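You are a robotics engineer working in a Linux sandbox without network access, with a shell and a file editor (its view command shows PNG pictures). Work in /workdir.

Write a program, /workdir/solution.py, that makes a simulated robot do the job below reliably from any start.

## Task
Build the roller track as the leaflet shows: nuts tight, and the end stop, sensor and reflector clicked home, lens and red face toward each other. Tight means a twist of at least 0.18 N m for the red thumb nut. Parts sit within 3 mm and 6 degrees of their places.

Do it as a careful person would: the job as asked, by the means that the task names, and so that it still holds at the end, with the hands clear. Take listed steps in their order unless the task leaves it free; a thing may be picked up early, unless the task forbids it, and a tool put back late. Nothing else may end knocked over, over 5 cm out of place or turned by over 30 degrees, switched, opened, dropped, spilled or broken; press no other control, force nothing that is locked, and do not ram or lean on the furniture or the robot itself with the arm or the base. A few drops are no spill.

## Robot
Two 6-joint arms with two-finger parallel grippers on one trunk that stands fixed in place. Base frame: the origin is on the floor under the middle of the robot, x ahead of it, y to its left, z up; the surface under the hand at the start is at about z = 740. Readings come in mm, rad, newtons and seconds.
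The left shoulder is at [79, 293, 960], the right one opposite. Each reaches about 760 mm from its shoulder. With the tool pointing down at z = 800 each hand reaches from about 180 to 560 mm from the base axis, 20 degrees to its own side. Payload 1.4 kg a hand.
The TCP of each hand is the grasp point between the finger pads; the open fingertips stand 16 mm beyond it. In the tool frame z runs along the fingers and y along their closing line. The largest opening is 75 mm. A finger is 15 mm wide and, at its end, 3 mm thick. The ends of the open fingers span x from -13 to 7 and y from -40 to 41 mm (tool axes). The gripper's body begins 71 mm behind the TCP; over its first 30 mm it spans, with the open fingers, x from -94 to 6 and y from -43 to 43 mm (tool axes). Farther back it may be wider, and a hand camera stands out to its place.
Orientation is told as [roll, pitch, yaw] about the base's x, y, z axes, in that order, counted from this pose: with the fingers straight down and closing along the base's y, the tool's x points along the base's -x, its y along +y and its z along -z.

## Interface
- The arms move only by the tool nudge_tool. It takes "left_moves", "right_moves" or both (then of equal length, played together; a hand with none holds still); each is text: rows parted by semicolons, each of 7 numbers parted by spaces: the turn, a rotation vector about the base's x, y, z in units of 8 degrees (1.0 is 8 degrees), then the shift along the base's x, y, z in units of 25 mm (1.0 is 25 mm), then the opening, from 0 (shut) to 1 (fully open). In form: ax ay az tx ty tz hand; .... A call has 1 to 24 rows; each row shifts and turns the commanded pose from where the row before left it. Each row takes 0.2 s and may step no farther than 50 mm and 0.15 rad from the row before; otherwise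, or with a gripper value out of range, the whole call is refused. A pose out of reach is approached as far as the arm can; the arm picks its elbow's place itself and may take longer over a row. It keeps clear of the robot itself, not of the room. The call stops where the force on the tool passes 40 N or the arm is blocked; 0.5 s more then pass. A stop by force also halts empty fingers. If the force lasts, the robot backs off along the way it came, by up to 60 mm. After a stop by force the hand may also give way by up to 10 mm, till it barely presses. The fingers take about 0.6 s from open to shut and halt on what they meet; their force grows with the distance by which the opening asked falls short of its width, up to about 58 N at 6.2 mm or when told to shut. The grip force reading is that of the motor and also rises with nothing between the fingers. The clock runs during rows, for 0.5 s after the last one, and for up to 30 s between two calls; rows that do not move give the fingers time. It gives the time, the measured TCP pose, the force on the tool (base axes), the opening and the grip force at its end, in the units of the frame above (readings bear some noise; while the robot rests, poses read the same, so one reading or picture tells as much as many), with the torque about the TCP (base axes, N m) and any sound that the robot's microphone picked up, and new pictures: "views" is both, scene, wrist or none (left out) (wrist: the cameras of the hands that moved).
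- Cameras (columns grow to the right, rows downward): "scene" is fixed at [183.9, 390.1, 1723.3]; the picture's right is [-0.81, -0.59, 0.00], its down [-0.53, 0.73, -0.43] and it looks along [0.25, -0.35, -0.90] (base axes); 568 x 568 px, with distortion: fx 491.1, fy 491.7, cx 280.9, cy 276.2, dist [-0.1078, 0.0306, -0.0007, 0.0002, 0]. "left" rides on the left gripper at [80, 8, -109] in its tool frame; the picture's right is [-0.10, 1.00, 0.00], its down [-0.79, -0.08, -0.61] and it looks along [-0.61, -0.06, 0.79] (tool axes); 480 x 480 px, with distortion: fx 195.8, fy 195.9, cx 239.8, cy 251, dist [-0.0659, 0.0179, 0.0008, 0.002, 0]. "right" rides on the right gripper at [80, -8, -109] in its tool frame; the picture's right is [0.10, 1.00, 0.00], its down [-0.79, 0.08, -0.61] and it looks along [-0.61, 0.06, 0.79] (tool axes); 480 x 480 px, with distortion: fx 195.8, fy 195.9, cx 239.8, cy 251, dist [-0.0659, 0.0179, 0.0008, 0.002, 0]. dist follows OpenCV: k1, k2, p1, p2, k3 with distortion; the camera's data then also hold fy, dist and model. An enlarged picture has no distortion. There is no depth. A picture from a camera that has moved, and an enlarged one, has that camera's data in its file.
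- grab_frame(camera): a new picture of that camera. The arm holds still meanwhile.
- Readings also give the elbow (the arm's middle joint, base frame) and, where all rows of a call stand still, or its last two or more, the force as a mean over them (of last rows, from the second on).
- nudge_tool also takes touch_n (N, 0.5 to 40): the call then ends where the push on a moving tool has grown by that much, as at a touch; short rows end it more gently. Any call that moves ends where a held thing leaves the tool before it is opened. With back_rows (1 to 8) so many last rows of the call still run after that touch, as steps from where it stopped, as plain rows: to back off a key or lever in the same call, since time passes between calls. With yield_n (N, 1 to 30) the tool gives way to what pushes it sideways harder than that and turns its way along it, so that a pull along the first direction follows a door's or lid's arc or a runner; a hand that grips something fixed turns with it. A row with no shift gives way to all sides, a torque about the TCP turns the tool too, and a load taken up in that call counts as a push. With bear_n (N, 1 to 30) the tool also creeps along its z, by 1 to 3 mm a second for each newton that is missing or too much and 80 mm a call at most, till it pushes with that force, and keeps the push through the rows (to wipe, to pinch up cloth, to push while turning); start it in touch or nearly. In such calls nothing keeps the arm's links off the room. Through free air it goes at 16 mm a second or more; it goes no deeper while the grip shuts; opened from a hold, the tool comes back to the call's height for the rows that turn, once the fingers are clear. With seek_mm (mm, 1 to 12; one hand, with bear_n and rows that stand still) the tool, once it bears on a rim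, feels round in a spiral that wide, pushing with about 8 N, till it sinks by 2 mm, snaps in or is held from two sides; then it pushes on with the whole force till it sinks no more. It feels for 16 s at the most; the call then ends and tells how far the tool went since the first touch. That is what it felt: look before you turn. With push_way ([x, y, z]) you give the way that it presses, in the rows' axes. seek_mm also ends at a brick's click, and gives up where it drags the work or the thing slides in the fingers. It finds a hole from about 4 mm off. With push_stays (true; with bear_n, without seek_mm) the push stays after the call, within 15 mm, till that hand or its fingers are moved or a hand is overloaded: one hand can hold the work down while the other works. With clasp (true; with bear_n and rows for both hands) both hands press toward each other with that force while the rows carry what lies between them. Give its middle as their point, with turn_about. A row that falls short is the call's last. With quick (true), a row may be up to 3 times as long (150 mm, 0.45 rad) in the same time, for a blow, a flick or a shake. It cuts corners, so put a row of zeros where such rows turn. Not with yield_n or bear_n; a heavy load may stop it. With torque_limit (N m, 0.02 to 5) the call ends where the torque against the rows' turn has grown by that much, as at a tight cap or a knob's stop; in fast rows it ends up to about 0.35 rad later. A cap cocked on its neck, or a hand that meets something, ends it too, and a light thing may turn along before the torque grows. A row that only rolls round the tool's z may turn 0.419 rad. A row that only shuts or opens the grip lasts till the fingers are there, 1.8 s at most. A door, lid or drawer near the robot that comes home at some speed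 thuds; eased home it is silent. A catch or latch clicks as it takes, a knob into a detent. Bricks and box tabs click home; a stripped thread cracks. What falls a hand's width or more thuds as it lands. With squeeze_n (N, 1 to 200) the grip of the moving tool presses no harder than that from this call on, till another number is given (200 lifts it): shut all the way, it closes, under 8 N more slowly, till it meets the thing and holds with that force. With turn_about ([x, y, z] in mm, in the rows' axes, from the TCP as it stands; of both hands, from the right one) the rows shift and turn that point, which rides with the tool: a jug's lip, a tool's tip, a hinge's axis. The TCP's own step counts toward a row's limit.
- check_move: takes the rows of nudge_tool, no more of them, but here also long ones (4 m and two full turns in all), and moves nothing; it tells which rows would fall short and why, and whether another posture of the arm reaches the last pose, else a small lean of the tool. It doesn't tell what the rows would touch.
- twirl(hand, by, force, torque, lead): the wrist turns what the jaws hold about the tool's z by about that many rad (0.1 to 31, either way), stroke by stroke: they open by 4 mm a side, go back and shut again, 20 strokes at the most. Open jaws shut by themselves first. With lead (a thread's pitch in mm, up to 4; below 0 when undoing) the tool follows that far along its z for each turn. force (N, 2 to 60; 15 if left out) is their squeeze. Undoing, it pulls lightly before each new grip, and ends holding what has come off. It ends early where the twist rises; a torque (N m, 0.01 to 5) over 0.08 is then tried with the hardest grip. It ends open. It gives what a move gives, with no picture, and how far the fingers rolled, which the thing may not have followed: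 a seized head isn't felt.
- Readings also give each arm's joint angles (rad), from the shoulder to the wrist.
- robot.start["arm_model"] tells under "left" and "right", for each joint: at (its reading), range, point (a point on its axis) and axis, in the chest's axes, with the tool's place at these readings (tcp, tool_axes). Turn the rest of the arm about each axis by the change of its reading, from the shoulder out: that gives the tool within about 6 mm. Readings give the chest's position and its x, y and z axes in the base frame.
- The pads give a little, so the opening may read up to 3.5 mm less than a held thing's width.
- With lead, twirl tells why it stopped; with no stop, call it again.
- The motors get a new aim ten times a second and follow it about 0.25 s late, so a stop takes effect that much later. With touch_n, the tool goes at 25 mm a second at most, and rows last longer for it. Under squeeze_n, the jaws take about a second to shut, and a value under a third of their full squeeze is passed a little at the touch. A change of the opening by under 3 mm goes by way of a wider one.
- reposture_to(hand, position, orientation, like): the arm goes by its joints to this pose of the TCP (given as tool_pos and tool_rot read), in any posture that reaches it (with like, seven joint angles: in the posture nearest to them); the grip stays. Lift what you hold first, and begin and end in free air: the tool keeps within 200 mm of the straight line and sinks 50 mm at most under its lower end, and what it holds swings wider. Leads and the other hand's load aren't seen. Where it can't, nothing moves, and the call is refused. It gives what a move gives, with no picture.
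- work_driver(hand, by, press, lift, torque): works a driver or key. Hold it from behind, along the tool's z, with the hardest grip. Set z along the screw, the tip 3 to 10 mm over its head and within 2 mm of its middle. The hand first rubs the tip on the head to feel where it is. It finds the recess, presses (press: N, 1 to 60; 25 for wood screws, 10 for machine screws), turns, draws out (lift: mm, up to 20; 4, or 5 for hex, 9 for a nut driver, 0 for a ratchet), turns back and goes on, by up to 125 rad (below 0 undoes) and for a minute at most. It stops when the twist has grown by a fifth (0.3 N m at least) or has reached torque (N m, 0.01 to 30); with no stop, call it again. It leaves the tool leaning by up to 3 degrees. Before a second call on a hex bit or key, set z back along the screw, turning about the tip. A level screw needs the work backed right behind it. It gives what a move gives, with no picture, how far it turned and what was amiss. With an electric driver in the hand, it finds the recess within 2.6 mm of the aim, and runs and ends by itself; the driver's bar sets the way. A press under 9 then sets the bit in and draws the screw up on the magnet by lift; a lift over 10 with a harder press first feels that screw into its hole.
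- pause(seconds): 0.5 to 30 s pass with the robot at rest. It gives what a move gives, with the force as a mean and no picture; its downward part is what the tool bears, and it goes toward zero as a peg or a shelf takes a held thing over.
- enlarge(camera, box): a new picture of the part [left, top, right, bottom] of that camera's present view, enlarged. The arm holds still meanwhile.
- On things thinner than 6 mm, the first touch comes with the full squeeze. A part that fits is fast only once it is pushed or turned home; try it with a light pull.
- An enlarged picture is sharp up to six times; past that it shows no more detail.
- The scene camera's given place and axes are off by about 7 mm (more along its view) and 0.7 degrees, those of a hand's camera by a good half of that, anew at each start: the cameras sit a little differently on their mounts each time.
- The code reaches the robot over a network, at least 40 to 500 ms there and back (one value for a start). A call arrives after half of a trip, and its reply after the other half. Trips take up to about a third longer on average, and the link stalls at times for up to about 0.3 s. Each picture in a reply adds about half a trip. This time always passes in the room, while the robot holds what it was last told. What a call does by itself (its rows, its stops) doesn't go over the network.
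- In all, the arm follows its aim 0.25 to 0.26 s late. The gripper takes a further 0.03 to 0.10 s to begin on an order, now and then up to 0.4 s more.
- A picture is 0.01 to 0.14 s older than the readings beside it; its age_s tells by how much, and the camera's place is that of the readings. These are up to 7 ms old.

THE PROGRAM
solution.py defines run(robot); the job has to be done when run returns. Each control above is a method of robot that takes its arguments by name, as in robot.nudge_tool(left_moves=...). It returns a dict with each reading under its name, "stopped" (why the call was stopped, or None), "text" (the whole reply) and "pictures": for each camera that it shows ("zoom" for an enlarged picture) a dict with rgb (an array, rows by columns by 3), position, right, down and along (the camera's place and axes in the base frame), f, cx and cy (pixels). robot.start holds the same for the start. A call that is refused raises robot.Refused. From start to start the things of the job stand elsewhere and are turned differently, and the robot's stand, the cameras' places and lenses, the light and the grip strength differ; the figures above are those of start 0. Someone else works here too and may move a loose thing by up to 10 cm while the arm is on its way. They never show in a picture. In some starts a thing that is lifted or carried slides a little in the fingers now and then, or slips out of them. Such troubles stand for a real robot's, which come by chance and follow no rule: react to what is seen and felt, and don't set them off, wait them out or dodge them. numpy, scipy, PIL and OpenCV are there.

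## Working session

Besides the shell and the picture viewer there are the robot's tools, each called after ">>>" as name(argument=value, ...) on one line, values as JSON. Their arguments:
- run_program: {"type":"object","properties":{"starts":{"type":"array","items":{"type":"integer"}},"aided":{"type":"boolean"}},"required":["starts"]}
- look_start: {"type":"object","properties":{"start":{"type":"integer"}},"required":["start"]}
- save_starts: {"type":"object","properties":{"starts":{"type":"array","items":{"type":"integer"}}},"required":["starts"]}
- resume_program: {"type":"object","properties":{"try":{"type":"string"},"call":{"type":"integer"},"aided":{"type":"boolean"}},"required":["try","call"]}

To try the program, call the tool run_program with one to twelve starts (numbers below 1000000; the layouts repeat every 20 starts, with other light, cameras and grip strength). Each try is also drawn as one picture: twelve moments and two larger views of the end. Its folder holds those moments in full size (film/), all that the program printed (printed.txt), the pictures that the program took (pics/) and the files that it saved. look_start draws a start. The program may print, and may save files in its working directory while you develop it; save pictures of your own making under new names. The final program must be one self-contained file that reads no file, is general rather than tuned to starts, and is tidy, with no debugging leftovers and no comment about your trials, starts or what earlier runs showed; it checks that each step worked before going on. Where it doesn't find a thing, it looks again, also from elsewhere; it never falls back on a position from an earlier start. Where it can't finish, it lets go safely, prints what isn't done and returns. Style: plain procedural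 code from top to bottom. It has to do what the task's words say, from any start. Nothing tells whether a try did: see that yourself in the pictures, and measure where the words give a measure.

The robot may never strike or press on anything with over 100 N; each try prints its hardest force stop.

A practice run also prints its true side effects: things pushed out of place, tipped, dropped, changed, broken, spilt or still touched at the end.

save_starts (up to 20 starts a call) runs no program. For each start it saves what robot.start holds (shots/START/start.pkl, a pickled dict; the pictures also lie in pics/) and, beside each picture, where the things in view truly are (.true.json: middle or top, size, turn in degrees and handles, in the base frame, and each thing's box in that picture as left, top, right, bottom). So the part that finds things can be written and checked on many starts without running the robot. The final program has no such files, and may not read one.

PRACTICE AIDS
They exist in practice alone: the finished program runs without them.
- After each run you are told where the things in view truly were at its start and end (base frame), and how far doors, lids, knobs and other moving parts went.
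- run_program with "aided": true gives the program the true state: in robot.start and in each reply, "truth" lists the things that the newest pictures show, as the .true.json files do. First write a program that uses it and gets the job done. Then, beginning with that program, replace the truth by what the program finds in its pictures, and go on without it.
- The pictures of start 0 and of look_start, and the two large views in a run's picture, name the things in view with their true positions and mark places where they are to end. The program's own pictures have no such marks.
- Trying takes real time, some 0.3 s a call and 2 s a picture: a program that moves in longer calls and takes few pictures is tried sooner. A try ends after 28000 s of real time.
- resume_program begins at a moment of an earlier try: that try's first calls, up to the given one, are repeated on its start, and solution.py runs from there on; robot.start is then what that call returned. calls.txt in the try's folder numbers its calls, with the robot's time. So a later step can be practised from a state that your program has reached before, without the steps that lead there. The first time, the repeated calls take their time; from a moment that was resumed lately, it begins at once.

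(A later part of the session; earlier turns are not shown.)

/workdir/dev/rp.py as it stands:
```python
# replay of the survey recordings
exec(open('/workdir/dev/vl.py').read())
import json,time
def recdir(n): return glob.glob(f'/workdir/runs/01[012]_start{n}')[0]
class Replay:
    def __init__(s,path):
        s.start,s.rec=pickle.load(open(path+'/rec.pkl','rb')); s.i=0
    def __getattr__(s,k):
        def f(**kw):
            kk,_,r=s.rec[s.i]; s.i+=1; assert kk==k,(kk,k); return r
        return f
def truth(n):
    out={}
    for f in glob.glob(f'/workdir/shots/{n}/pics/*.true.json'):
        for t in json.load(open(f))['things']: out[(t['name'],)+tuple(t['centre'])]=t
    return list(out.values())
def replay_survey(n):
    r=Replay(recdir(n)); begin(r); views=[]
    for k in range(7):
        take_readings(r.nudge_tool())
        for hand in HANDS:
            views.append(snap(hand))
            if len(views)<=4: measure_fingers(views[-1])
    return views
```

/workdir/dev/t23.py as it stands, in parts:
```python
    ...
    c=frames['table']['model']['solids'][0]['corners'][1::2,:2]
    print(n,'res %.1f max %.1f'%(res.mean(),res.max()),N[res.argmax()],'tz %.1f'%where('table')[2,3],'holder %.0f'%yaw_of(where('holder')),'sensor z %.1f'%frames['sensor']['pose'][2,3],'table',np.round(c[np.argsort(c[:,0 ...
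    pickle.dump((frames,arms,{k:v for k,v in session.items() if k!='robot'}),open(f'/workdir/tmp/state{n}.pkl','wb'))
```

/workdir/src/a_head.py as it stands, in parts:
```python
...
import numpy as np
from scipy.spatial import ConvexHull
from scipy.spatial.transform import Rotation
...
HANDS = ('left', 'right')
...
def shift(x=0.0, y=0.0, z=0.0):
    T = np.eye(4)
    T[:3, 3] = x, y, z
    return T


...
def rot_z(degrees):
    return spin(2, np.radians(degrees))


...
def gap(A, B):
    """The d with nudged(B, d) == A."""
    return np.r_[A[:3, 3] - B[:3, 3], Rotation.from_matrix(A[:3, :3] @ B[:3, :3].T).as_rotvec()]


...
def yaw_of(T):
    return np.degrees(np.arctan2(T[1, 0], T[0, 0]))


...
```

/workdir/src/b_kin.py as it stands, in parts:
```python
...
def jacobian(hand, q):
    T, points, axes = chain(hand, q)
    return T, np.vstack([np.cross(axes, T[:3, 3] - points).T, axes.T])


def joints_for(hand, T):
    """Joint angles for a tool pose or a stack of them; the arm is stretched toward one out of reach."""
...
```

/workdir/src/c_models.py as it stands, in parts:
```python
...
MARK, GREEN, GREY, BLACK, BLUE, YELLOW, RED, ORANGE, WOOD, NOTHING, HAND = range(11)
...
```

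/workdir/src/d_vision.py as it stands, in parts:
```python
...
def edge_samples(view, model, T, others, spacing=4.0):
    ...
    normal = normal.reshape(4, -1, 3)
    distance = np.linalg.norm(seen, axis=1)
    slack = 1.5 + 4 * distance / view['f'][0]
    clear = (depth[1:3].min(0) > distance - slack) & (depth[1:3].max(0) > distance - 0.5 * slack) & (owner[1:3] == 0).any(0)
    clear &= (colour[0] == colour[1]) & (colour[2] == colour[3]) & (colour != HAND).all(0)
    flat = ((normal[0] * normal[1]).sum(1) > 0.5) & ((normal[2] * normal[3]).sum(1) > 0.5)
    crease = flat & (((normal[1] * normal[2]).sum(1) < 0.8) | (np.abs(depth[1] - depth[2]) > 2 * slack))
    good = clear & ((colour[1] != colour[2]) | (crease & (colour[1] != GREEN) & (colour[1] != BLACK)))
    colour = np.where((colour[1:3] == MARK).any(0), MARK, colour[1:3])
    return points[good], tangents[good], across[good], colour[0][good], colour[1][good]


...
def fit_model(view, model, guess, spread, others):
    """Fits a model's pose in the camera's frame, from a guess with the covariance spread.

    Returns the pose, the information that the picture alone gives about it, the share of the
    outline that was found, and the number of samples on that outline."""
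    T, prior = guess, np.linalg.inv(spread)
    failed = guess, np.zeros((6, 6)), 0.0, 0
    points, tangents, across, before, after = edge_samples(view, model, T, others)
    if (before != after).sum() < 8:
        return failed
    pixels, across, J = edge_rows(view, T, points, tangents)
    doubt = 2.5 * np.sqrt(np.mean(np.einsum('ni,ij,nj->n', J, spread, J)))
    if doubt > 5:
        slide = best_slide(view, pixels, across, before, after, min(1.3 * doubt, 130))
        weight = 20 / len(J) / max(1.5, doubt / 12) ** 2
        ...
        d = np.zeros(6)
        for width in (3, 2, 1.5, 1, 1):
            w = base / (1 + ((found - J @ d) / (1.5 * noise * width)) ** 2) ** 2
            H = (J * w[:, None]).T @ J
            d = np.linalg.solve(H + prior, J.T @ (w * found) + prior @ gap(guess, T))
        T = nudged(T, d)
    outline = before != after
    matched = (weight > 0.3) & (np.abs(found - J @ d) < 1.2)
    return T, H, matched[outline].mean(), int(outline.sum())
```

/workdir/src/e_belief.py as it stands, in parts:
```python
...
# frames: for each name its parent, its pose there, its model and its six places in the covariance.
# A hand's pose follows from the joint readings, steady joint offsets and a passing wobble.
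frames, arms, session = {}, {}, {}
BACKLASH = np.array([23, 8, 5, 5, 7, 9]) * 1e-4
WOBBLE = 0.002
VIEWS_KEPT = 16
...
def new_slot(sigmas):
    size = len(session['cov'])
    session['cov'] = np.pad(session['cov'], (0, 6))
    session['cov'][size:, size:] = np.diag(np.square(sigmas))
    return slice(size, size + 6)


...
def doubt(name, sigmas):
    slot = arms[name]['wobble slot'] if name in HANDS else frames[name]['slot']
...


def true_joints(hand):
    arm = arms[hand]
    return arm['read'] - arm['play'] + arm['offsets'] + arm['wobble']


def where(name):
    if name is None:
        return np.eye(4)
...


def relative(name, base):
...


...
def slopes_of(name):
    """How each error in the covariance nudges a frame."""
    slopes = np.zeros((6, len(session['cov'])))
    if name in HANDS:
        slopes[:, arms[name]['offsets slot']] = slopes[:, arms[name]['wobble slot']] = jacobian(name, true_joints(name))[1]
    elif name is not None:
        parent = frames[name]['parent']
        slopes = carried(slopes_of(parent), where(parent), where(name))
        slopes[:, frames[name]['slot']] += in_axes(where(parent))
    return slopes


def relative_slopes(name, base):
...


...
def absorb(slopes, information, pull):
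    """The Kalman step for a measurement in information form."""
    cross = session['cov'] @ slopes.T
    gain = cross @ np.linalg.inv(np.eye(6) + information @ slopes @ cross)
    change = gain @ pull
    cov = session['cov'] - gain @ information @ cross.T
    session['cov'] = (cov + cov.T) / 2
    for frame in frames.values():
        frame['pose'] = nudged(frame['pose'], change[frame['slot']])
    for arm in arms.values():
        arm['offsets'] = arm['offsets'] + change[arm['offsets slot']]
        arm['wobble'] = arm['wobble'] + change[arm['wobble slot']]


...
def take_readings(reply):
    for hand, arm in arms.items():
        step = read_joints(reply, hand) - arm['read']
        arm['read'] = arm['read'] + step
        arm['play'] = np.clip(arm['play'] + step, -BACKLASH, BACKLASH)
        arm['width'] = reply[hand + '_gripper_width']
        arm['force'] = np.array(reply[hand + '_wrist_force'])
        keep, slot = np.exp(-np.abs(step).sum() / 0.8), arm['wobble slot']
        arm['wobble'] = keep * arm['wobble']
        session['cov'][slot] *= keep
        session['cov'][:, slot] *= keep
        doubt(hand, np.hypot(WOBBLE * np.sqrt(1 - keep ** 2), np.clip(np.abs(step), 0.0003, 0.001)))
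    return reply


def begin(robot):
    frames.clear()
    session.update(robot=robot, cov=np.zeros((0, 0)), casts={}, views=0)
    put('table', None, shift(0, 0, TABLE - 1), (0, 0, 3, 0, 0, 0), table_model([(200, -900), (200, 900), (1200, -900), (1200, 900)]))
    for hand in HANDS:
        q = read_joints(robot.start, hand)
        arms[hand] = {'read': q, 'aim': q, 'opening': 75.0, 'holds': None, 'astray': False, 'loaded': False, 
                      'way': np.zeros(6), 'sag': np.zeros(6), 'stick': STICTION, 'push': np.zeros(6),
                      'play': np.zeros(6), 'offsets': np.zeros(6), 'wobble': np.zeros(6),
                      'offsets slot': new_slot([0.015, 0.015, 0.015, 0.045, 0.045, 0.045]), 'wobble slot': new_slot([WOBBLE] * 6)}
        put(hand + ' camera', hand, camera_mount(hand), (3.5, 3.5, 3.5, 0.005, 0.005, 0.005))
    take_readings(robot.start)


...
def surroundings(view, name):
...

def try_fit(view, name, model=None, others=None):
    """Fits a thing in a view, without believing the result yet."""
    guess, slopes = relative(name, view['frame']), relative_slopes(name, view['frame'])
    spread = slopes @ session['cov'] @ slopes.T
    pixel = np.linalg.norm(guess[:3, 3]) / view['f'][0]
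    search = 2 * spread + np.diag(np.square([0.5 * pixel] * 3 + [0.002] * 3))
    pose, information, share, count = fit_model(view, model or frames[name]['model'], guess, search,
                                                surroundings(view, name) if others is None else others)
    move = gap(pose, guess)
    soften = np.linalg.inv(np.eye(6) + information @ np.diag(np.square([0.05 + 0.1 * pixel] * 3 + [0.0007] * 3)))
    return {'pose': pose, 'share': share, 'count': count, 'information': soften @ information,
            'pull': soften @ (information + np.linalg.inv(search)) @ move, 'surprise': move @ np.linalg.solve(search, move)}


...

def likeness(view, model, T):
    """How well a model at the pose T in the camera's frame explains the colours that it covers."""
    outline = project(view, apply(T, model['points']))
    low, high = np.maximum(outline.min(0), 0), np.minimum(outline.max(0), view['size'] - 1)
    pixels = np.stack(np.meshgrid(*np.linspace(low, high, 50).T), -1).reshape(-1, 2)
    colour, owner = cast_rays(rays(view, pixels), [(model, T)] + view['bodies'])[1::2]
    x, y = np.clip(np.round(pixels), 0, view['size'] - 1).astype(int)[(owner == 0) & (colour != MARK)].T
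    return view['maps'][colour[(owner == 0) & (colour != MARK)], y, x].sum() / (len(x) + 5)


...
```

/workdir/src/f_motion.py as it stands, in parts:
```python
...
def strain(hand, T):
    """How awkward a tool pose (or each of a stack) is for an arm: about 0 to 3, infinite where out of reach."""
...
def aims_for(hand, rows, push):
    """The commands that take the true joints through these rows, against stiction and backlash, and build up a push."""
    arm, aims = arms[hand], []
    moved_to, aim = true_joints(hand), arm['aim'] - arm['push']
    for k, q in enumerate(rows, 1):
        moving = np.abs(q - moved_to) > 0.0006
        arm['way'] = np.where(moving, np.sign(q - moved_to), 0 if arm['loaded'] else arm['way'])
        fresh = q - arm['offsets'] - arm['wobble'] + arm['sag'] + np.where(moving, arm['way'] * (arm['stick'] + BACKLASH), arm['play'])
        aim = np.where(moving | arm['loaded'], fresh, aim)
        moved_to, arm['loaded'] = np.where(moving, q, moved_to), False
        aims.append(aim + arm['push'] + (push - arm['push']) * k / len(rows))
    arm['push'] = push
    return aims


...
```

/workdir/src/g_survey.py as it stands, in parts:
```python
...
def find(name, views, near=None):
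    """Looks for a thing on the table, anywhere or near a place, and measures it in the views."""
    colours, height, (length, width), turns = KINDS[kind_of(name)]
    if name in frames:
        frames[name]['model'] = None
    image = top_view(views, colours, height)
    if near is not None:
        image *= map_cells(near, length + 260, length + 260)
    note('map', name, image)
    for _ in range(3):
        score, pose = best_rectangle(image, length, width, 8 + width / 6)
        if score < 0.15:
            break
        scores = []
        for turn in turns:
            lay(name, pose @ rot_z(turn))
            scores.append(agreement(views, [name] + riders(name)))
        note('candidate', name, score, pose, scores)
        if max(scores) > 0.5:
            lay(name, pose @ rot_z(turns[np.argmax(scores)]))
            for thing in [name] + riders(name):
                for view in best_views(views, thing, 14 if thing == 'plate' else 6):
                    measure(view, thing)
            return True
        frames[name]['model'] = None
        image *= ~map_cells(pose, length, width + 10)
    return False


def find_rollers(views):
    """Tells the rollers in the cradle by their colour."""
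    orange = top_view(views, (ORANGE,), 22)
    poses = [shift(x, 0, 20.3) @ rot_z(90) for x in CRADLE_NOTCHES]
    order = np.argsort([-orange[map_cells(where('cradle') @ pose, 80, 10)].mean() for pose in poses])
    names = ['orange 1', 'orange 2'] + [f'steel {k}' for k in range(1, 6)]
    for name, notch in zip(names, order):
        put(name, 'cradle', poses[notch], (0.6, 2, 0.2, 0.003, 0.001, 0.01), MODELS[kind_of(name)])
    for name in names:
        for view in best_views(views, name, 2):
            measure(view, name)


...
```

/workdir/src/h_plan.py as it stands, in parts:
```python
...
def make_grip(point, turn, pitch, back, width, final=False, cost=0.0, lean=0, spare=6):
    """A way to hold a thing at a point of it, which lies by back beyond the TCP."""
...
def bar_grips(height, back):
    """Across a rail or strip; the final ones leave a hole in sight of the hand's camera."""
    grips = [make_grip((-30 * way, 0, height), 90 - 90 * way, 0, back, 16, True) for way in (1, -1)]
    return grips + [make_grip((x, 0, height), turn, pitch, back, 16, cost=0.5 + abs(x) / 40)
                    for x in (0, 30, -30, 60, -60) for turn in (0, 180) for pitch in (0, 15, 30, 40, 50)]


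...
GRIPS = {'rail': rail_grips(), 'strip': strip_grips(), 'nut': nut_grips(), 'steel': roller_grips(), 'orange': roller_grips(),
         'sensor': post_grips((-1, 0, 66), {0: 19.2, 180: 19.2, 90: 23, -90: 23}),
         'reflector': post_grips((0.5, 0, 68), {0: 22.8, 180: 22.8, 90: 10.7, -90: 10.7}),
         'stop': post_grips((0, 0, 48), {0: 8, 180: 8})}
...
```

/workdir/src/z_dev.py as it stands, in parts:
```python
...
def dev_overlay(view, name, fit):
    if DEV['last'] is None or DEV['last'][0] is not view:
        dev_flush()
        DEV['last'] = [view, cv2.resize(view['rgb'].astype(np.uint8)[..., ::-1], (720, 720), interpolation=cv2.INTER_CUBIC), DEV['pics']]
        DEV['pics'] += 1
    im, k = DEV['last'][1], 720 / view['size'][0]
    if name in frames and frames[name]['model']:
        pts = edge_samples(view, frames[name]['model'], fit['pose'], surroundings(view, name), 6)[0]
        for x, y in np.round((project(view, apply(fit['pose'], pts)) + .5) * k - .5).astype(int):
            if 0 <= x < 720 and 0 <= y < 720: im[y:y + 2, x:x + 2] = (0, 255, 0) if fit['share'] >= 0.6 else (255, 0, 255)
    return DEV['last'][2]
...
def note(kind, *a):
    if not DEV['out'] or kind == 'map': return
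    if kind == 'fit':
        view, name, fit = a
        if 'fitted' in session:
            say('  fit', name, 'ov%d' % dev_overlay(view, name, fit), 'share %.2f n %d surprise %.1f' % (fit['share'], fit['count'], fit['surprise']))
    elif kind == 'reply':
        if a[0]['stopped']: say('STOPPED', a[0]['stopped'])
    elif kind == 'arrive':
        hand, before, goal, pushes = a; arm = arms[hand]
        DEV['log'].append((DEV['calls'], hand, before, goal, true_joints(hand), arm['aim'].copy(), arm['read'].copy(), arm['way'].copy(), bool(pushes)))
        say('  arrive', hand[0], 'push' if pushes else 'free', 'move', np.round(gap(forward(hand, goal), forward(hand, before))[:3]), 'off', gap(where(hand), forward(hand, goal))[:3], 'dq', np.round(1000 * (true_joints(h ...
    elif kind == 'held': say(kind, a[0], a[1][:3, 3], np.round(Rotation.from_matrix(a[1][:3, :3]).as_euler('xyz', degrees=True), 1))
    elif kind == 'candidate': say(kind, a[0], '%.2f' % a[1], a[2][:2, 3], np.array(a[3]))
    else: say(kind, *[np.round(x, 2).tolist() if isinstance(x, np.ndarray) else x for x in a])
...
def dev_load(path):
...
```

```bash
cd /workdir && python - <<'EOF'
import re
def sub(path,a,b,count=1):
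    s=open(path).read(); assert s.count(a)>=1,(path,a); open(path,'w').write(s.replace(a,b) if count==0 else s.replace(a,b,count))
sub('src/a_head.py',"from scipy.spatial import ConvexHull","from scipy.linalg import eigh\nfrom scipy.spatial import ConvexHull")
sub('src/d_vision.py',"colour = np.where((colour[1:3] == MARK).any(0), MARK, colour[1:3])","colour = np.where(np.isin(colour[1:3], (MARK, NOTHING)).any(0), MARK, colour[1:3])")
sub('src/d_vision.py',"""    Returns the pose, the information that the picture alone gives about it, the share of the
    outline that was found, and the number of samples on that outline.\"\"\"
    T, prior = guess, np.linalg.inv(spread)
    failed = guess, np.zeros((6, 6)), 0.0, 0""","""    Gives the pose, the information that the picture alone holds about it, the number of samples on
    the outline, the share of them that was found, and that share for the worst way of moving.\"\"\"
    T, prior = guess, np.linalg.inv(spread)
    failed = {'pose': guess, 'information': np.zeros((6, 6)), 'count': 0, 'share': 0.0, 'support': 0.0}""")
sub('src/d_vision.py',"""    return T, H, matched[outline].mean(), int(outline.sum())""","""    told = outline | (before == MARK)
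    floor = 3 * np.diag(np.repeat((J ** 2).mean(0).reshape(2, 3).sum(1), 3))
    support = eigh(J[told & matched].T @ J[told & matched] + floor, J[told].T @ J[told] + floor, eigvals_only=True)[0]
    return {'pose': T, 'information': H, 'count': int(outline.sum()), 'share': matched[outline].mean(), 'support': support}""")
sub('src/e_belief.py',"""BACKLASH = np.array([23, 8, 5, 5, 7, 9]) * 1e-4
WOBBLE = 0.002""","""BACKLASH = np.array([35, 10, 8, 8, 10, 12]) * 1e-4
WOBBLE = 0.0028""")
sub('src/e_belief.py',"# A hand's pose follows from the joint readings, steady joint offsets and a passing wobble.","# A hand's pose follows from the joint readings, their backlash, steady offsets and a passing wobble.")
sub('src/e_belief.py',"return arm['read'] - arm['play'] + arm['offsets'] + arm['wobble']","return arm['read'] - arm['play'] * arm['backlash'] + arm['offsets'] + arm['wobble']")
sub('src/e_belief.py',"""        slopes[:, arms[name]['offsets slot']] = slopes[:, arms[name]['wobble slot']] = jacobian(name, true_joints(name))[1]
""","""        arm, J = arms[name], jacobian(name, true_joints(name))[1]
        slopes[:, arm['offsets slot']], slopes[:, arm['wobble slot']], slopes[:, arm['backlash slot']] = J, J, -J * arm['play']
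""")
sub('src/e_belief.py',"""        arm['offsets'] = arm['offsets'] + change[arm['offsets slot']]
        arm['wobble'] = arm['wobble'] + change[arm['wobble slot']]
""","""        for error in ('offsets', 'wobble', 'backlash'):
            arm[error] = arm[error] + change[arm[error + ' slot']]
""")
sub('src/e_belief.py',"arm['play'] = np.clip(arm['play'] + step, -BACKLASH, BACKLASH)","arm['play'] = np.clip(arm['play'] + step / np.maximum(arm['backlash'], 0.001), -1, 1)")
sub('src/e_belief.py',"""'play': np.zeros(6), 'offsets': np.zeros(6), 'wobble': np.zeros(6),""","""'play': np.zeros(6), 'offsets': np.zeros(6), 'wobble': np.zeros(6),
                      'backlash': BACKLASH, 'backlash slot': new_slot(0.6 * BACKLASH),""")
sub('src/f_motion.py',"np.where(moving, arm['way'] * (arm['stick'] + BACKLASH), arm['play'])","np.where(moving, arm['way'] * (arm['stick'] + arm['backlash']), arm['play'] * arm['backlash'])")
s=open('src/e_belief.py').read()
a=s.index('def try_fit'); b=s.index('def likeness')
s=s[:a]+'''def try_fit(view, name, model=None, others=None, slack=0.0):
    """Fits a thing in a view, without believing the result yet; slack (mm) widens the search."""
    guess, slopes = relative(name, view['frame']), relative_slopes(name, view['frame'])
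    pixel = np.linalg.norm(guess[:3, 3]) / view['f'][0]
    search = 2 * slopes @ session['cov'] @ slopes.T + np.diag(np.repeat([0.5 * pixel + slack, 0.002 + 0.004 * slack], 3) ** 2)
    fit = fit_model(view, model or frames[name]['model'], guess, search, surroundings(view, name) if others is None else others)
    move = gap(fit['pose'], guess)
    soften = np.linalg.inv(np.eye(6) + fit['information'] @ np.diag(np.repeat([0.05 + 0.1 * pixel, 0.0007], 3) ** 2))
    return {**fit, 'information': soften @ fit['information'], 'pull': soften @ (fit['information'] + np.linalg.inv(search)) @ move,
            'surprise': move @ np.linalg.solve(search, move), 'merit': fit['share'] + fit['support'], 'slack': slack}


def measure(view, name, blame=None):
    """Fits a thing in a view and takes the result over.  None: not in sight; False: not where expected.

    A surprise is laid on the thing, or on the frame blame."""
    fit = try_fit(view, name)
    for slack in (4, 10):
        if fit['count'] >= 10 and fit['merit'] < 1.45:
            wider = try_fit(view, name, slack=slack)
            fit = wider if wider['merit'] > fit['merit'] + 0.15 and wider['count'] > 0.6 * fit['count'] else fit
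    note('fit', view, name, fit)
    if fit['count'] < 10:
        return None
    if fit['share'] < 0.6 or fit['support'] < 0.3:
        return False
    if fit['surprise'] > 20 or fit['slack']:
        doubt(blame or name, (fit['slack'] + np.sqrt(fit['surprise'] / 10)) * np.repeat([1, 0.004], 3))
    absorb(relative_slopes(name, view['frame']), fit['information'], fit['pull'])
    return True


'''+s[b:]
open('src/e_belief.py','w').write(s)
sub('src/g_survey.py',"                    measure(view, thing)","                    measure(view, thing, view['frame'])")
sub('src/g_survey.py',"            measure(view, name)","            measure(view, name, view['frame'])")
sub('src/z_dev.py',"'share %.2f n %d surprise %.1f' % (fit['share'], fit['count'], fit['surprise'])","'share %.2f sup %.2f n %d surprise %.1f slack %d' % (fit['share'], fit['support'], fit['count'], fit['surprise'], fit['slack'])")
sub('src/z_dev.py',"if fit['share'] >= 0.6 else","if fit['share'] >= 0.6 and fit['support'] >= 0.3 else")
EOF
sed -i "s/'%.0fs'%(time.time()-t))/'%.0fs'%(time.time()-t),1000*arms['left']['backlash'],1000*arms['right']['backlash'])/" dev/t23.py
(python dev/t23.py 0 1 2 3 4 5 6 7 8 9 & python dev/t23.py 10 11 12 13 14 15 16 17 18 19; wait) 2>&1 | cut -c1-220
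```

```text
0 res 0.8 max 1.9 orange 1 tz 740.2 holder -90 sensor z 0.9 table [ 257. -681.  286.  514.] 9s [2.62 0.83 0.77 0.81 1.1  0.93] [2.39 1.13 0.73 0.74 1.33 1.29]
1 res 0.8 max 1.6 orange 1 tz 740.3 holder -106 sensor z 1.0 table [ 259. -534.  280.  662.] 9s [3.12 1.15 0.75 0.73 1.37 1.28] [2.32 1.06 0.73 0.81 1.35 1.32]
2 res 0.9 max 1.7 nut 3 tz 738.2 holder -81 sensor z 0.9 table [ 279.  525.  298. -670.] 9s [3.3  1.1  0.72 0.8  1.41 1.19] [3.25 0.78 0.75 0.7  1.17 1.12]
3 res 0.9 max 1.6 rail 2 tz 740.1 holder -89 sensor z -1.1 table [ 330. -522.  330.  672.] 9s [3.57 0.85 0.71 0.81 1.16 1.41] [2.35 0.9  0.8  0.85 1.24 1.19]
4 res 0.7 max 1.4 steel 4 tz 743.5 holder -92 sensor z 0.2 table [ 271. -630.  284.  567.] 9s [3.43 1.1  0.66 1.03 1.17 1.67] [2.86 1.03 0.72 0.76 1.25 1.26]
5 res 1.1 max 2.3 strip 1 tz 740.6 holder -89 sensor z -1.0 table [ 257.  624.  289. -570.] 8s [3.52 1.   0.6  0.84 1.3  1.6 ] [1.83 0.82 0.7  0.76 1.23 1.21]
6 res 0.8 max 1.7 steel 2 tz 741.3 holder -93 sensor z -0.0 table [ 276. -679.  287.  516.] 8s [2.5  0.96 0.65 0.45 1.22 1.33] [2.76 0.96 0.72 0.83 1.55 1.45]
7 res 1.3 max 3.6 steel 2 tz 740.9 holder -103 sensor z 0.5 table [ 311. -729.  324.  464.] 9s [2.68 0.81 0.64 0.97 1.16 1.46] [2.6  0.95 0.77 0.74 1.19 1.71]
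8 res 0.7 max 1.3 strip 2 tz 740.0 holder -92 sensor z 1.1 table [ 266. -628.  293.  567.] 9s [2.88 0.9  0.71 0.77 1.19 1.11] [2.28 0.95 0.69 0.75 1.32 1.28]
9 res 1.3 max 4.0 steel 1 tz 740.4 holder -66 sensor z 0.7 table [ 322. -572.  322.  620.] 9s [3.37 1.11 0.72 1.09 1.26 1.35] [2.84 0.92 0.78 0.71 1.19 1.12]
10 res 0.7 max 1.3 nut 2 tz 740.7 holder -72 sensor z 0.3 table [ 281. -581.  291.  614.] 9s [3.12 0.83 0.78 0.86 1.23 1.52] [2.53 0.91 0.69 0.82 1.28 1.18]
11 res 1.2 max 3.0 steel 1 tz 738.0 holder -89 sensor z 0.8 table [ 338. -580.  338.  615.] 9s [3.63 0.92 0.69 1.01 1.22 1.41] [2.14 0.98 0.78 0.8  1.27 1.21]
12 res 0.7 max 1.5 steel 4 tz 740.9 holder -92 sensor z 0.7 table [ 273.  570.  280. -625.] 9s [3.3  0.89 0.69 0.8  1.33 1.8 ] [2.54 0.9  0.66 0.8  1.33 1.58]
13 res 1.3 max 2.7 steel 1 tz 741.6 holder -89 sensor z 0.8 table [ 274. -577.  281.  616.] 9s [2.56 0.93 0.74 0.77 1.2  1.42] [1.82 0.8  0.74 0.83 1.27 1.37]
14 res 0.8 max 1.6 steel 5 tz 741.0 holder -95 sensor z -0.3 table [ 282. -532.  299.  664.] 8s [3.57 0.79 0.73 0.75 1.22 1.43] [2.43 0.9  0.7  0.77 1.27 1.25]
15 res 1.5 max 3.5 orange 2 tz 739.6 holder -89 sensor z 0.2 table [ 281.  522.  292. -674.] 9s [2.91 0.88 0.78 0.73 1.52 1.31] [2.49 0.86 0.76 0.73 1.19 1.22]
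16 res 0.8 max 1.5 steel 2 tz 740.7 holder -88 sensor z 0.3 table [ 271.  676.  307. -520.] 9s [2.77 0.94 0.72 0.71 1.28 1.63] [2.25 0.68 0.84 0.66 1.26 0.99]
17 res 1.0 max 2.8 steel 3 tz 742.0 holder -71 sensor z 0.6 table [ 268. -680.  290.  516.] 9s [2.34 0.77 0.72 0.88 1.39 1.14] [2.81 1.14 0.79 0.8  1.25 1.3 ]
18 res 1.2 max 2.0 steel 4 tz 740.5 holder -97 sensor z 0.1 table [ 275. -580.  281.  613.] 8s [3.18 0.88 0.66 0.7  1.24 1.56] [2.26 0.83 0.74 0.76 1.31 1.28]
19 res 1.0 max 2.1 strip 1 tz 740.9 holder -97 sensor z 6.7 table [ 275. -628.  275.  565.] 9s [2.47 0.96 0.76 0.99 1.33 1.37] [2.55 0.98 0.75 0.6  1.28 1.22]
```

```bash
cd /workdir && ls runs/013_start12/ck; cat > dev/t33.py <<'EOF'
exec(open('/workdir/dev/rp.py').read())
dev_load('runs/013_start12/ck/126.pkl')
for a in arms.values(): a['backlash']=BACKLASH; a['play']=a['play']*0
P=where('plate'); print(P[:3,3],yaw_of(P))
for y in (62,-62):
  for hand in HANDS:
    for g in GRIPS['rail'][:2]:
      for t in (0,180):
        T=P@shift(0,y,12)@rot_z(t)@g['pose']
        print(y,hand,t,T[:3,3],joints_for(hand,shift(0,0,66)@T)-arms[hand]['offsets'],strain(hand,T),strain(hand,shift(0,0,66)@T))
EOF
python dev/t33.py
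```

```text
126.pkl
21.pkl
[428.69 -28.44 742.24] -89.94536195966435
62 left 0 [490.97   1.69 781.72] [ 0.67  1.33  0.24  1.53  1.56 -0.89] inf inf
62 left 180 [491.02 -58.31 781.82] [0.63 1.32 0.24 1.54 1.56 2.21] inf inf
62 left 0 [491.02 -58.31 781.82] [0.63 1.32 0.24 1.54 1.56 2.21] inf inf
62 left 180 [490.97   1.69 781.72] [ 0.67  1.33  0.24  1.53  1.56 -0.89] inf inf
62 right 0 [490.97   1.69 781.72] [0.54 1.07 0.74 1.3  1.58 2.1 ] inf inf
62 right 180 [491.02 -58.31 781.82] [ 0.59  1.25  0.39  1.48  1.58 -0.99] 0.7341944042330792 inf
62 right 0 [491.02 -58.31 781.82] [ 0.59  1.25  0.39  1.48  1.58 -0.99] 0.7341944042330792 inf
62 right 180 [490.97   1.69 781.72] [0.54 1.07 0.74 1.3  1.58 2.1 ] inf inf
-62 left 0 [366.97   1.57 782.65] [ 0.84  0.82  1.19  1.09  1.56 -0.72] 0.2527014711003237 0.2527014711003237
-62 left 180 [367.03 -58.43 782.76] [0.79 0.73 1.34 1.03 1.56 2.38] inf inf
-62 left 0 [367.03 -58.43 782.76] [0.79 0.73 1.34 1.03 1.56 2.38] inf inf
-62 left 180 [366.97   1.57 782.65] [ 0.84  0.82  1.19  1.09  1.56 -0.72] 0.2527014711003237 0.2527014711003237
-62 right 0 [366.97   1.57 782.65] [0.7  0.59 1.59 0.93 1.58 2.26] inf inf
-62 right 180 [367.03 -58.43 782.76] [ 0.75  0.65  1.48  0.98  1.58 -0.83] 0.09367045761060995 0.09367045761060995
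-62 right 0 [367.03 -58.43 782.76] [ 0.75  0.65  1.48  0.98  1.58 -0.83] 0.09367045761060995 0.09367045761060995
-62 right 180 [366.97   1.57 782.65] [0.7  0.59 1.59 0.93 1.58 2.26] inf inf
```

```bash
cd /workdir && python - <<'EOF'
def sub(path,a,b,count=1):
    s=open(path).read(); assert s.count(a)>=1,(path,a); open(path,'w').write(s.replace(a,b,count))
sub('src/h_plan.py',"""    grips = [make_grip((-30 * way, 0, height), 90 - 90 * way, 0, back, 16, True) for way in (1, -1)]
""","""    grips = [make_grip((-30 * way, 0, height), 90 - 90 * way, pitch, back, 16, True) for way in (1, -1) for pitch in (0, 10, 20, 30)]
""")
EOF
(python dev/t28.py 0 1 2 3 4 5 6 7 8 9 > tmp/a.txt & python dev/t28.py 10 11 12 13 14 15 16 17 18 19 > tmp/b.txt; wait) 2>&1; cat tmp/a.txt tmp/b.txt | cut -c1-150
```

```text
0 plate to [384. -91.] dx 140 {}
    rail 2 l tilt40 w26 s0.1 park [550. 260. 740.] 90; l tilt10 w16 s0.1 -> l tilt10 w16 s0.5 0.9s
    nut 1 r tilt40 w25 s0.2 park [ 510. -300.  740.] -15; r tilt0 w25 s0.0 -> r tilt0 w25 s0.0 3.0s
    nut 2 r tilt47 w25 s0.7 park [ 550. -180.  740.] 30; r tilt0 w25 s0.0 -> r tilt0 w25 s0.0 2.8s
1 plate to [416.  56.] dx 105 {'sensor': 3, 'nut 2': -15}
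    clear sensor ('r tilt0 w19 s0.0', array([ 330., -160.,  740.])) 1.1s
    clear nut 2 ('l tilt0 w25 s0.0', array([490., 280., 740.])) 1.2s
    rail 2 l tilt45 w26 s0.0 park [550. 340. 740.] 105; l tilt0 w16 s0.0 -> l tilt0 w16 s0.0 0.8s
    strip 1 NO SPOT 4.4s
    strip 2 DRAG r=665 0.5s
    nut 1 NO SPOT 1.2s
    nut 4 NO SPOT 1.3s
    nut 2 NO SPOT 1.3s
    nut 3 r tilt30 w25 s0.1 park [ 550. -260.  740.] -30; r tilt0 w25 s0.0 -> r tilt0 w25 s0.0 1.9s
2 plate to [405. -72.] dx 135 {'sensor': -40}
    clear sensor ('r tilt0 w23 s0.0', array([ 330., -300.,  738.])) 0.8s
    rail 2 l tilt30 w26 s0.0 park [550. 340. 738.] 90; l tilt10 w16 s0.1 -> l tilt10 w16 s0.4 0.8s
    strip 2 DRAG r=710 0.6s
    nut 2 NO SPOT 1.1s
    nut 3 r tilt30 w25 s0.1 park [ 550. -360.  738.] 0; r tilt0 w25 s0.0 -> r tilt0 w25 s0.0 1.1s
    nut 4 r tilt40 w25 s0.0 park [ 530. -440.  738.] 0; r tilt0 w25 s0.0 -> r tilt0 w25 s0.0 1.0s
3 plate to [398.  74.] dx 190 {'nut 2': -15}
    clear nut 2 ('r tilt0 w25 s0.0', array([ 410., -160.,  740.])) 1.0s
    rail 1 l tilt30 w26 s0.0 park [570. 300. 740.] 90; l tilt0 w16 s0.3 -> l tilt0 w16 s0.0 4.9s
    rail 2 l tilt55 w26 s0.1 park [570. 280. 740.] 90; l tilt0 w16 s0.3 -> l tilt0 w16 s0.0 3.0s
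    strip 1 NO SPOT 2.0s
    strip 2 DRAG r=638 0.5s
    nut 4 NO SPOT 1.1s
    nut 2 r tilt0 w25 s0.0 park [ 370. -140.  740.] 180; l tilt0 w25 s1.7 -> l tilt0 w25 s0.0 1.8s
    sensor r tilt72 w23 s0.7 park [ 550. -340.  740.] 90; r tilt0 w19 s0.0 -> r tilt0 w19 s0.2 0.7s
4 plate to [422. -34.] dx 105 {'nut 2': -15}
    clear nut 2 ('r tilt0 w25 s0.0', array([ 490., -280.,  743.])) 1.1s
    rail 2 l tilt30 w26 s0.0 park [590. 140. 743.] 105; l tilt30 w16 s0.2 -> l tilt30 w16 s0.1 6.6s
    rail 1 l tilt40 w26 s0.1 park [590. 320. 743.] 60; l tilt20 w16 s0.1 -> l tilt20 w16 s0.2 2.1s
    strip 1 r tilt30 w16 s0.8 park [ 530. -500.  743.] 165; r tilt10 w16 s0.0 -> r tilt10 w16 s0.1 0.8s
    strip 2 DRAG r=730 0.5s
    nut 4 NO SPOT 1.1s
5 plate to [419.  32.] dx 105 {'holder': 15}
    rail 2 l tilt35 w26 s0.1 park [550. 420. 741.] 75; l tilt10 w16 s0.0 -> l tilt10 w16 s0.1 1.7s
    strip 1 r tilt50 w16 s0.5 park [ 550. -460.  741.] 180; r tilt10 w16 s0.0 -> r tilt10 w16 s0.2 1.3s
    nut 1 NO SPOT 1.2s
    nut 4 NO SPOT 1.1s
6 plate to [389. -86.] dx 145 {'cradle': 14, 'nut 3': -15}
    clear nut 3 ('r tilt0 w25 s0.0', array([ 350., -380.,  741.])) 1.4s
    rail 2 l tilt45 w26 s0.1 park [550. 280. 741.] 90; l tilt10 w16 s0.1 -> l tilt10 w16 s0.4 0.8s
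    strip 2 r tilt20 w16 s1.7 park [ 530. -500.  741.] 15; r tilt10 w16 s0.0 -> r tilt10 w16 s0.0 1.4s
    sensor r tilt72 w22 s1.0 park [ 530. -300.  741.] 75; r tilt0 w19 s0.0 -> r tilt0 w19 s0.0 0.7s
7 plate to [ 372. -134.] dx 195 {'sensor': -50, 'nut 2': 6}
    clear sensor ('r tilt0 w23 s0.0', array([ 350., -360.,  741.])) 0.8s
    clear nut 2 ('r tilt0 w25 s0.0', array([ 390., -400.,  741.])) 1.4s
    rail 2 DRAG r=739 0.3s
    strip 2 DRAG r=639 0.5s
    nut 3 DRAG r=688 0.3s
    nut 4 DRAG r=724 0.6s
8 plate to [414. -38.] dx 115 {'nut 2': -15, 'nut 3': -15}
    clear nut 2 ('r tilt0 w25 s0.0', array([ 490., -260.,  740.])) 1.0s
    clear nut 3 ('l tilt0 w25 s0.0', array([490., 180., 740.])) 1.1s
    rail 1 l tilt50 w16 s0.6 park [610. 320. 740.] -150; l tilt20 w16 s0.0 -> l tilt20 w16 s0.2 0.9s
    strip 2 DRAG r=636 0.5s
    nut 1 NO SPOT 1.2s
    nut 3 NO SPOT 1.2s
9 plate to [428.  22.] dx 150 {'sensor': -19, 'nut 4': -15}
    clear sensor ('r tilt0 w19 s0.0', array([ 390., -200.,  740.])) 0.9s
    clear nut 4 ('r tilt0 w25 s0.0', array([ 410., -260.,  740.])) 1.5s
    rail 1 l tilt25 w26 s0.0 park [550. 500. 740.] 150; l tilt20 w16 s0.1 -> l tilt20 w16 s0.1 2.0s
    rail 2 l tilt55 w26 s0.0 park [570. 220. 740.] 90; l tilt10 w16 s0.4 -> l tilt10 w16 s0.1 5.7s
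    strip 2 DRAG r=652 0.5s
    nut 3 NO SPOT 1.1s
    nut 4 NO SPOT 1.1s
10 plate to [437.  12.] dx 100 {}
    rail 1 l tilt20 w26 s0.0 park [570. 360. 741.] 75; l tilt20 w16 s0.1 -> l tilt20 w16 s0.1 1.0s
    rail 2 l tilt35 w26 s0.1 park [570. 360. 741.] 75; l tilt10 w16 s0.2 -> l tilt10 w16 s0.0 2.8s
    nut 2 NO SPOT 1.3s
    nut 1 NO SPOT 1.2s
    nut 3 r tilt47 w25 s0.7 park [ 570. -280.  741.] 0; r tilt0 w25 s0.1 -> r tilt0 w25 s0.0 1.2s
    nut 4 DRAG r=733 0.4s
11 plate to [432.  15.] dx 155 {'sensor': -49}
    clear sensor ('r tilt0 w23 s0.0', array([ 530., -200.,  738.])) 1.0s
    rail 1 l tilt30 w26 s0.0 park [530. 540. 738.] 165; l tilt20 w16 s0.1 -> l tilt20 w16 s0.1 5.6s
    rail 2 l tilt60 w26 s1.9 park [530. 540. 738.] 165; l tilt20 w16 s0.1 -> l tilt20 w16 s0.1 3.8s
    strip 1 r tilt15 w16 s0.3 park [ 510. -460.  738.] 15; r tilt8 w16 s0.0 -> r tilt8 w16 s0.9 2.9s
    strip 2 DRAG r=623 0.5s
    nut 3 NO SPOT 1.5s
    nut 2 NO SPOT 1.2s
12 plate to [428. -27.] dx 100 {'strip 1': 13, 'sensor': -19, 'nut 3': -10}
    clear strip 1 ('r tilt0 w16 s0.0', array([ 530., -380.,  741.])) 0.9s
    clear sensor ('r tilt0 w23 s0.0', array([ 330., -260.,  741.])) 0.7s
    clear nut 3 ('r tilt0 w25 s0.0', array([ 350., -300.,  741.])) 1.1s
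    rail 2 l tilt40 w26 s0.0 park [550. 320. 741.] 90; l tilt0 w16 s0.0 -> l tilt0 w16 s0.3 0.8s
    strip 2 DRAG r=629 0.5s
    nut 2 r tilt0 w25 s0.0 park [310. 180. 741.] 165; l tilt0 w25 s0.0 -> l tilt0 w25 s0.0 1.3s
    nut 1 r tilt30 w25 s0.0 park [ 550. -340.  741.] 0; r tilt0 w25 s0.0 -> r tilt0 w25 s0.0 1.3s
13 plate to [431.  15.] dx 95 {'nut 4': -15}
    clear nut 4 ('r tilt0 w25 s0.0', array([ 330., -200.,  742.])) 1.0s
    rail 1 l tilt25 w26 s0.0 park [590. 380. 742.] 75; l tilt20 w16 s0.4 -> l tilt20 w16 s0.1 4.4s
    rail 2 l tilt50 w26 s0.1 park [550. 540. 742.] 165; l tilt20 w16 s0.1 -> l tilt20 w16 s0.1 4.9s
    strip 2 r tilt20 w16 s1.4 park [ 590. -340.  742.] 75; r tilt8 w16 s0.0 -> r tilt8 w16 s0.2 2.6s
    nut 4 NO SPOT 1.1s
    nut 3 NO SPOT 1.2s
14 plate to [412.  59.] dx 130 {'nut 4': -15}
    clear nut 4 ('l tilt0 w25 s0.0', array([350., 280., 741.])) 1.0s
    rail 1 l tilt25 w26 s0.0 park [530. 420. 741.] 105; l tilt10 w16 s0.0 -> l tilt10 w16 s0.1 0.7s
    rail 2 l tilt45 w26 s0.1 park [530. 420. 741.] 105; l tilt0 w16 s0.0 -> l tilt0 w16 s0.0 0.7s
    strip 1 NO SPOT 2.7s
    strip 2 DRAG r=686 0.5s
15 plate to [402. -75.] dx 135 {'sensor': -49, 'nut 1': -15}
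    clear sensor ('r tilt0 w23 s0.0', array([ 350., -300.,  740.])) 1.1s
    clear nut 1 ('r tilt0 w25 s0.0', array([ 510., -300.,  740.])) 1.3s
    rail 1 l tilt20 w26 s0.0 park [570. 260. 740.] 105; l tilt30 w16 s0.2 -> l tilt30 w16 s0.1 0.9s
    rail 2 l tilt35 w26 s0.0 park [550. 320. 740.] 90; l tilt10 w16 s0.1 -> l tilt10 w16 s0.4 0.7s
    strip 2 DRAG r=644 0.5s
16 plate to [389.  85.] dx 150 {}
    rail 2 l tilt30 w26 s0.0 park [530. 420. 741.] 90; l tilt0 w16 s0.0 -> l tilt0 w16 s0.1 0.7s
    strip 1 NO SPOT 2.8s
    strip 2 DRAG r=665 0.5s
    nut 4 r tilt0 w25 s0.0 park [ 330. -140.  741.] -120; l tilt0 w25 s0.7 -> l tilt0 w25 s0.0 1.1s
    nut 3 r tilt0 w25 s0.0 park [ 330. -140.  741.] -120; l tilt0 w25 s0.7 -> l tilt0 w25 s0.0 1.0s
    sensor r tilt45 w19 s0.2 park [ 530. -300.  741.] 0; r tilt10 w19 s0.0 -> r tilt10 w19 s0.3 0.7s
17 plate to [389. -87.] dx 140 {'sensor': -18, 'nut 1': -15}
    clear sensor ('r tilt0 w23 s0.0', array([ 330., -300.,  742.])) 1.0s
    clear nut 1 ('r tilt0 w25 s0.0', array([ 370., -340.,  742.])) 1.5s
    rail 1 l tilt30 w26 s0.0 park [570. 440. 742.] 165; l tilt30 w16 s0.1 -> l tilt30 w16 s0.1 6.2s
    rail 2 l tilt45 w26 s0.1 park [590. 240. 742.] 60; l tilt30 w16 s0.2 -> l tilt30 w16 s0.4 6.3s
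    strip 2 DRAG r=638 0.5s
    nut 2 r tilt40 w25 s0.0 park [ 550. -220.  742.] 0; r tilt0 w25 s0.0 -> r tilt0 w25 s0.0 1.1s
    nut 3 r tilt47 w25 s0.0 park [ 550. -260.  742.] 0; r tilt0 w25 s0.0 -> r tilt0 w25 s0.0 2.0s
18 plate to [433.  13.] dx 95 {}
    rail 1 l tilt20 w26 s0.0 park [570. 360. 741.] 120; l tilt20 w16 s0.1 -> l tilt20 w16 s0.1 0.7s
    rail 2 l tilt60 w26 s1.1 park [570. 540. 741.] 180; l tilt20 w16 s0.1 -> l tilt20 w16 s0.1 4.7s
    nut 3 NO SPOT 1.2s
    nut 2 NO SPOT 1.1s
    nut 4 r tilt47 w25 s0.1 park [ 530. -420.  741.] 0; r tilt0 w25 s0.0 -> r tilt0 w25 s0.0 1.1s
19 plate to [424. -32.] dx 100 {'strip 1': -12}
    clear strip 1 ('r tilt0 w16 s0.2', array([ 510., -460.,  741.])) 2.1s
    rail 2 l tilt30 w26 s0.0 park [550. 340. 741.] 90; l tilt0 w16 s0.0 -> l tilt0 w16 s0.3 0.8s
    nut 1 r tilt0 w25 s0.0 park [310. 180. 741.] 120; l tilt0 w25 s0.0 -> l tilt0 w25 s0.0 1.2s
    nut 2 r tilt15 w25 s0.1 park [ 550. -320.  741.] 15; r tilt0 w25 s0.0 -> r tilt0 w25 s0.3 1.1s
    nut 3 r tilt30 w25 s0.0 park [ 550. -300.  741.] 0; r tilt0 w25 s0.0 -> r tilt0 w25 s0.0 1.1s
    nut 4 r tilt40 w25 s0.2 park [ 550. -300.  741.] -15; r tilt0 w25 s0.0 -> r tilt0 w25 s0.0 1.2s
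```

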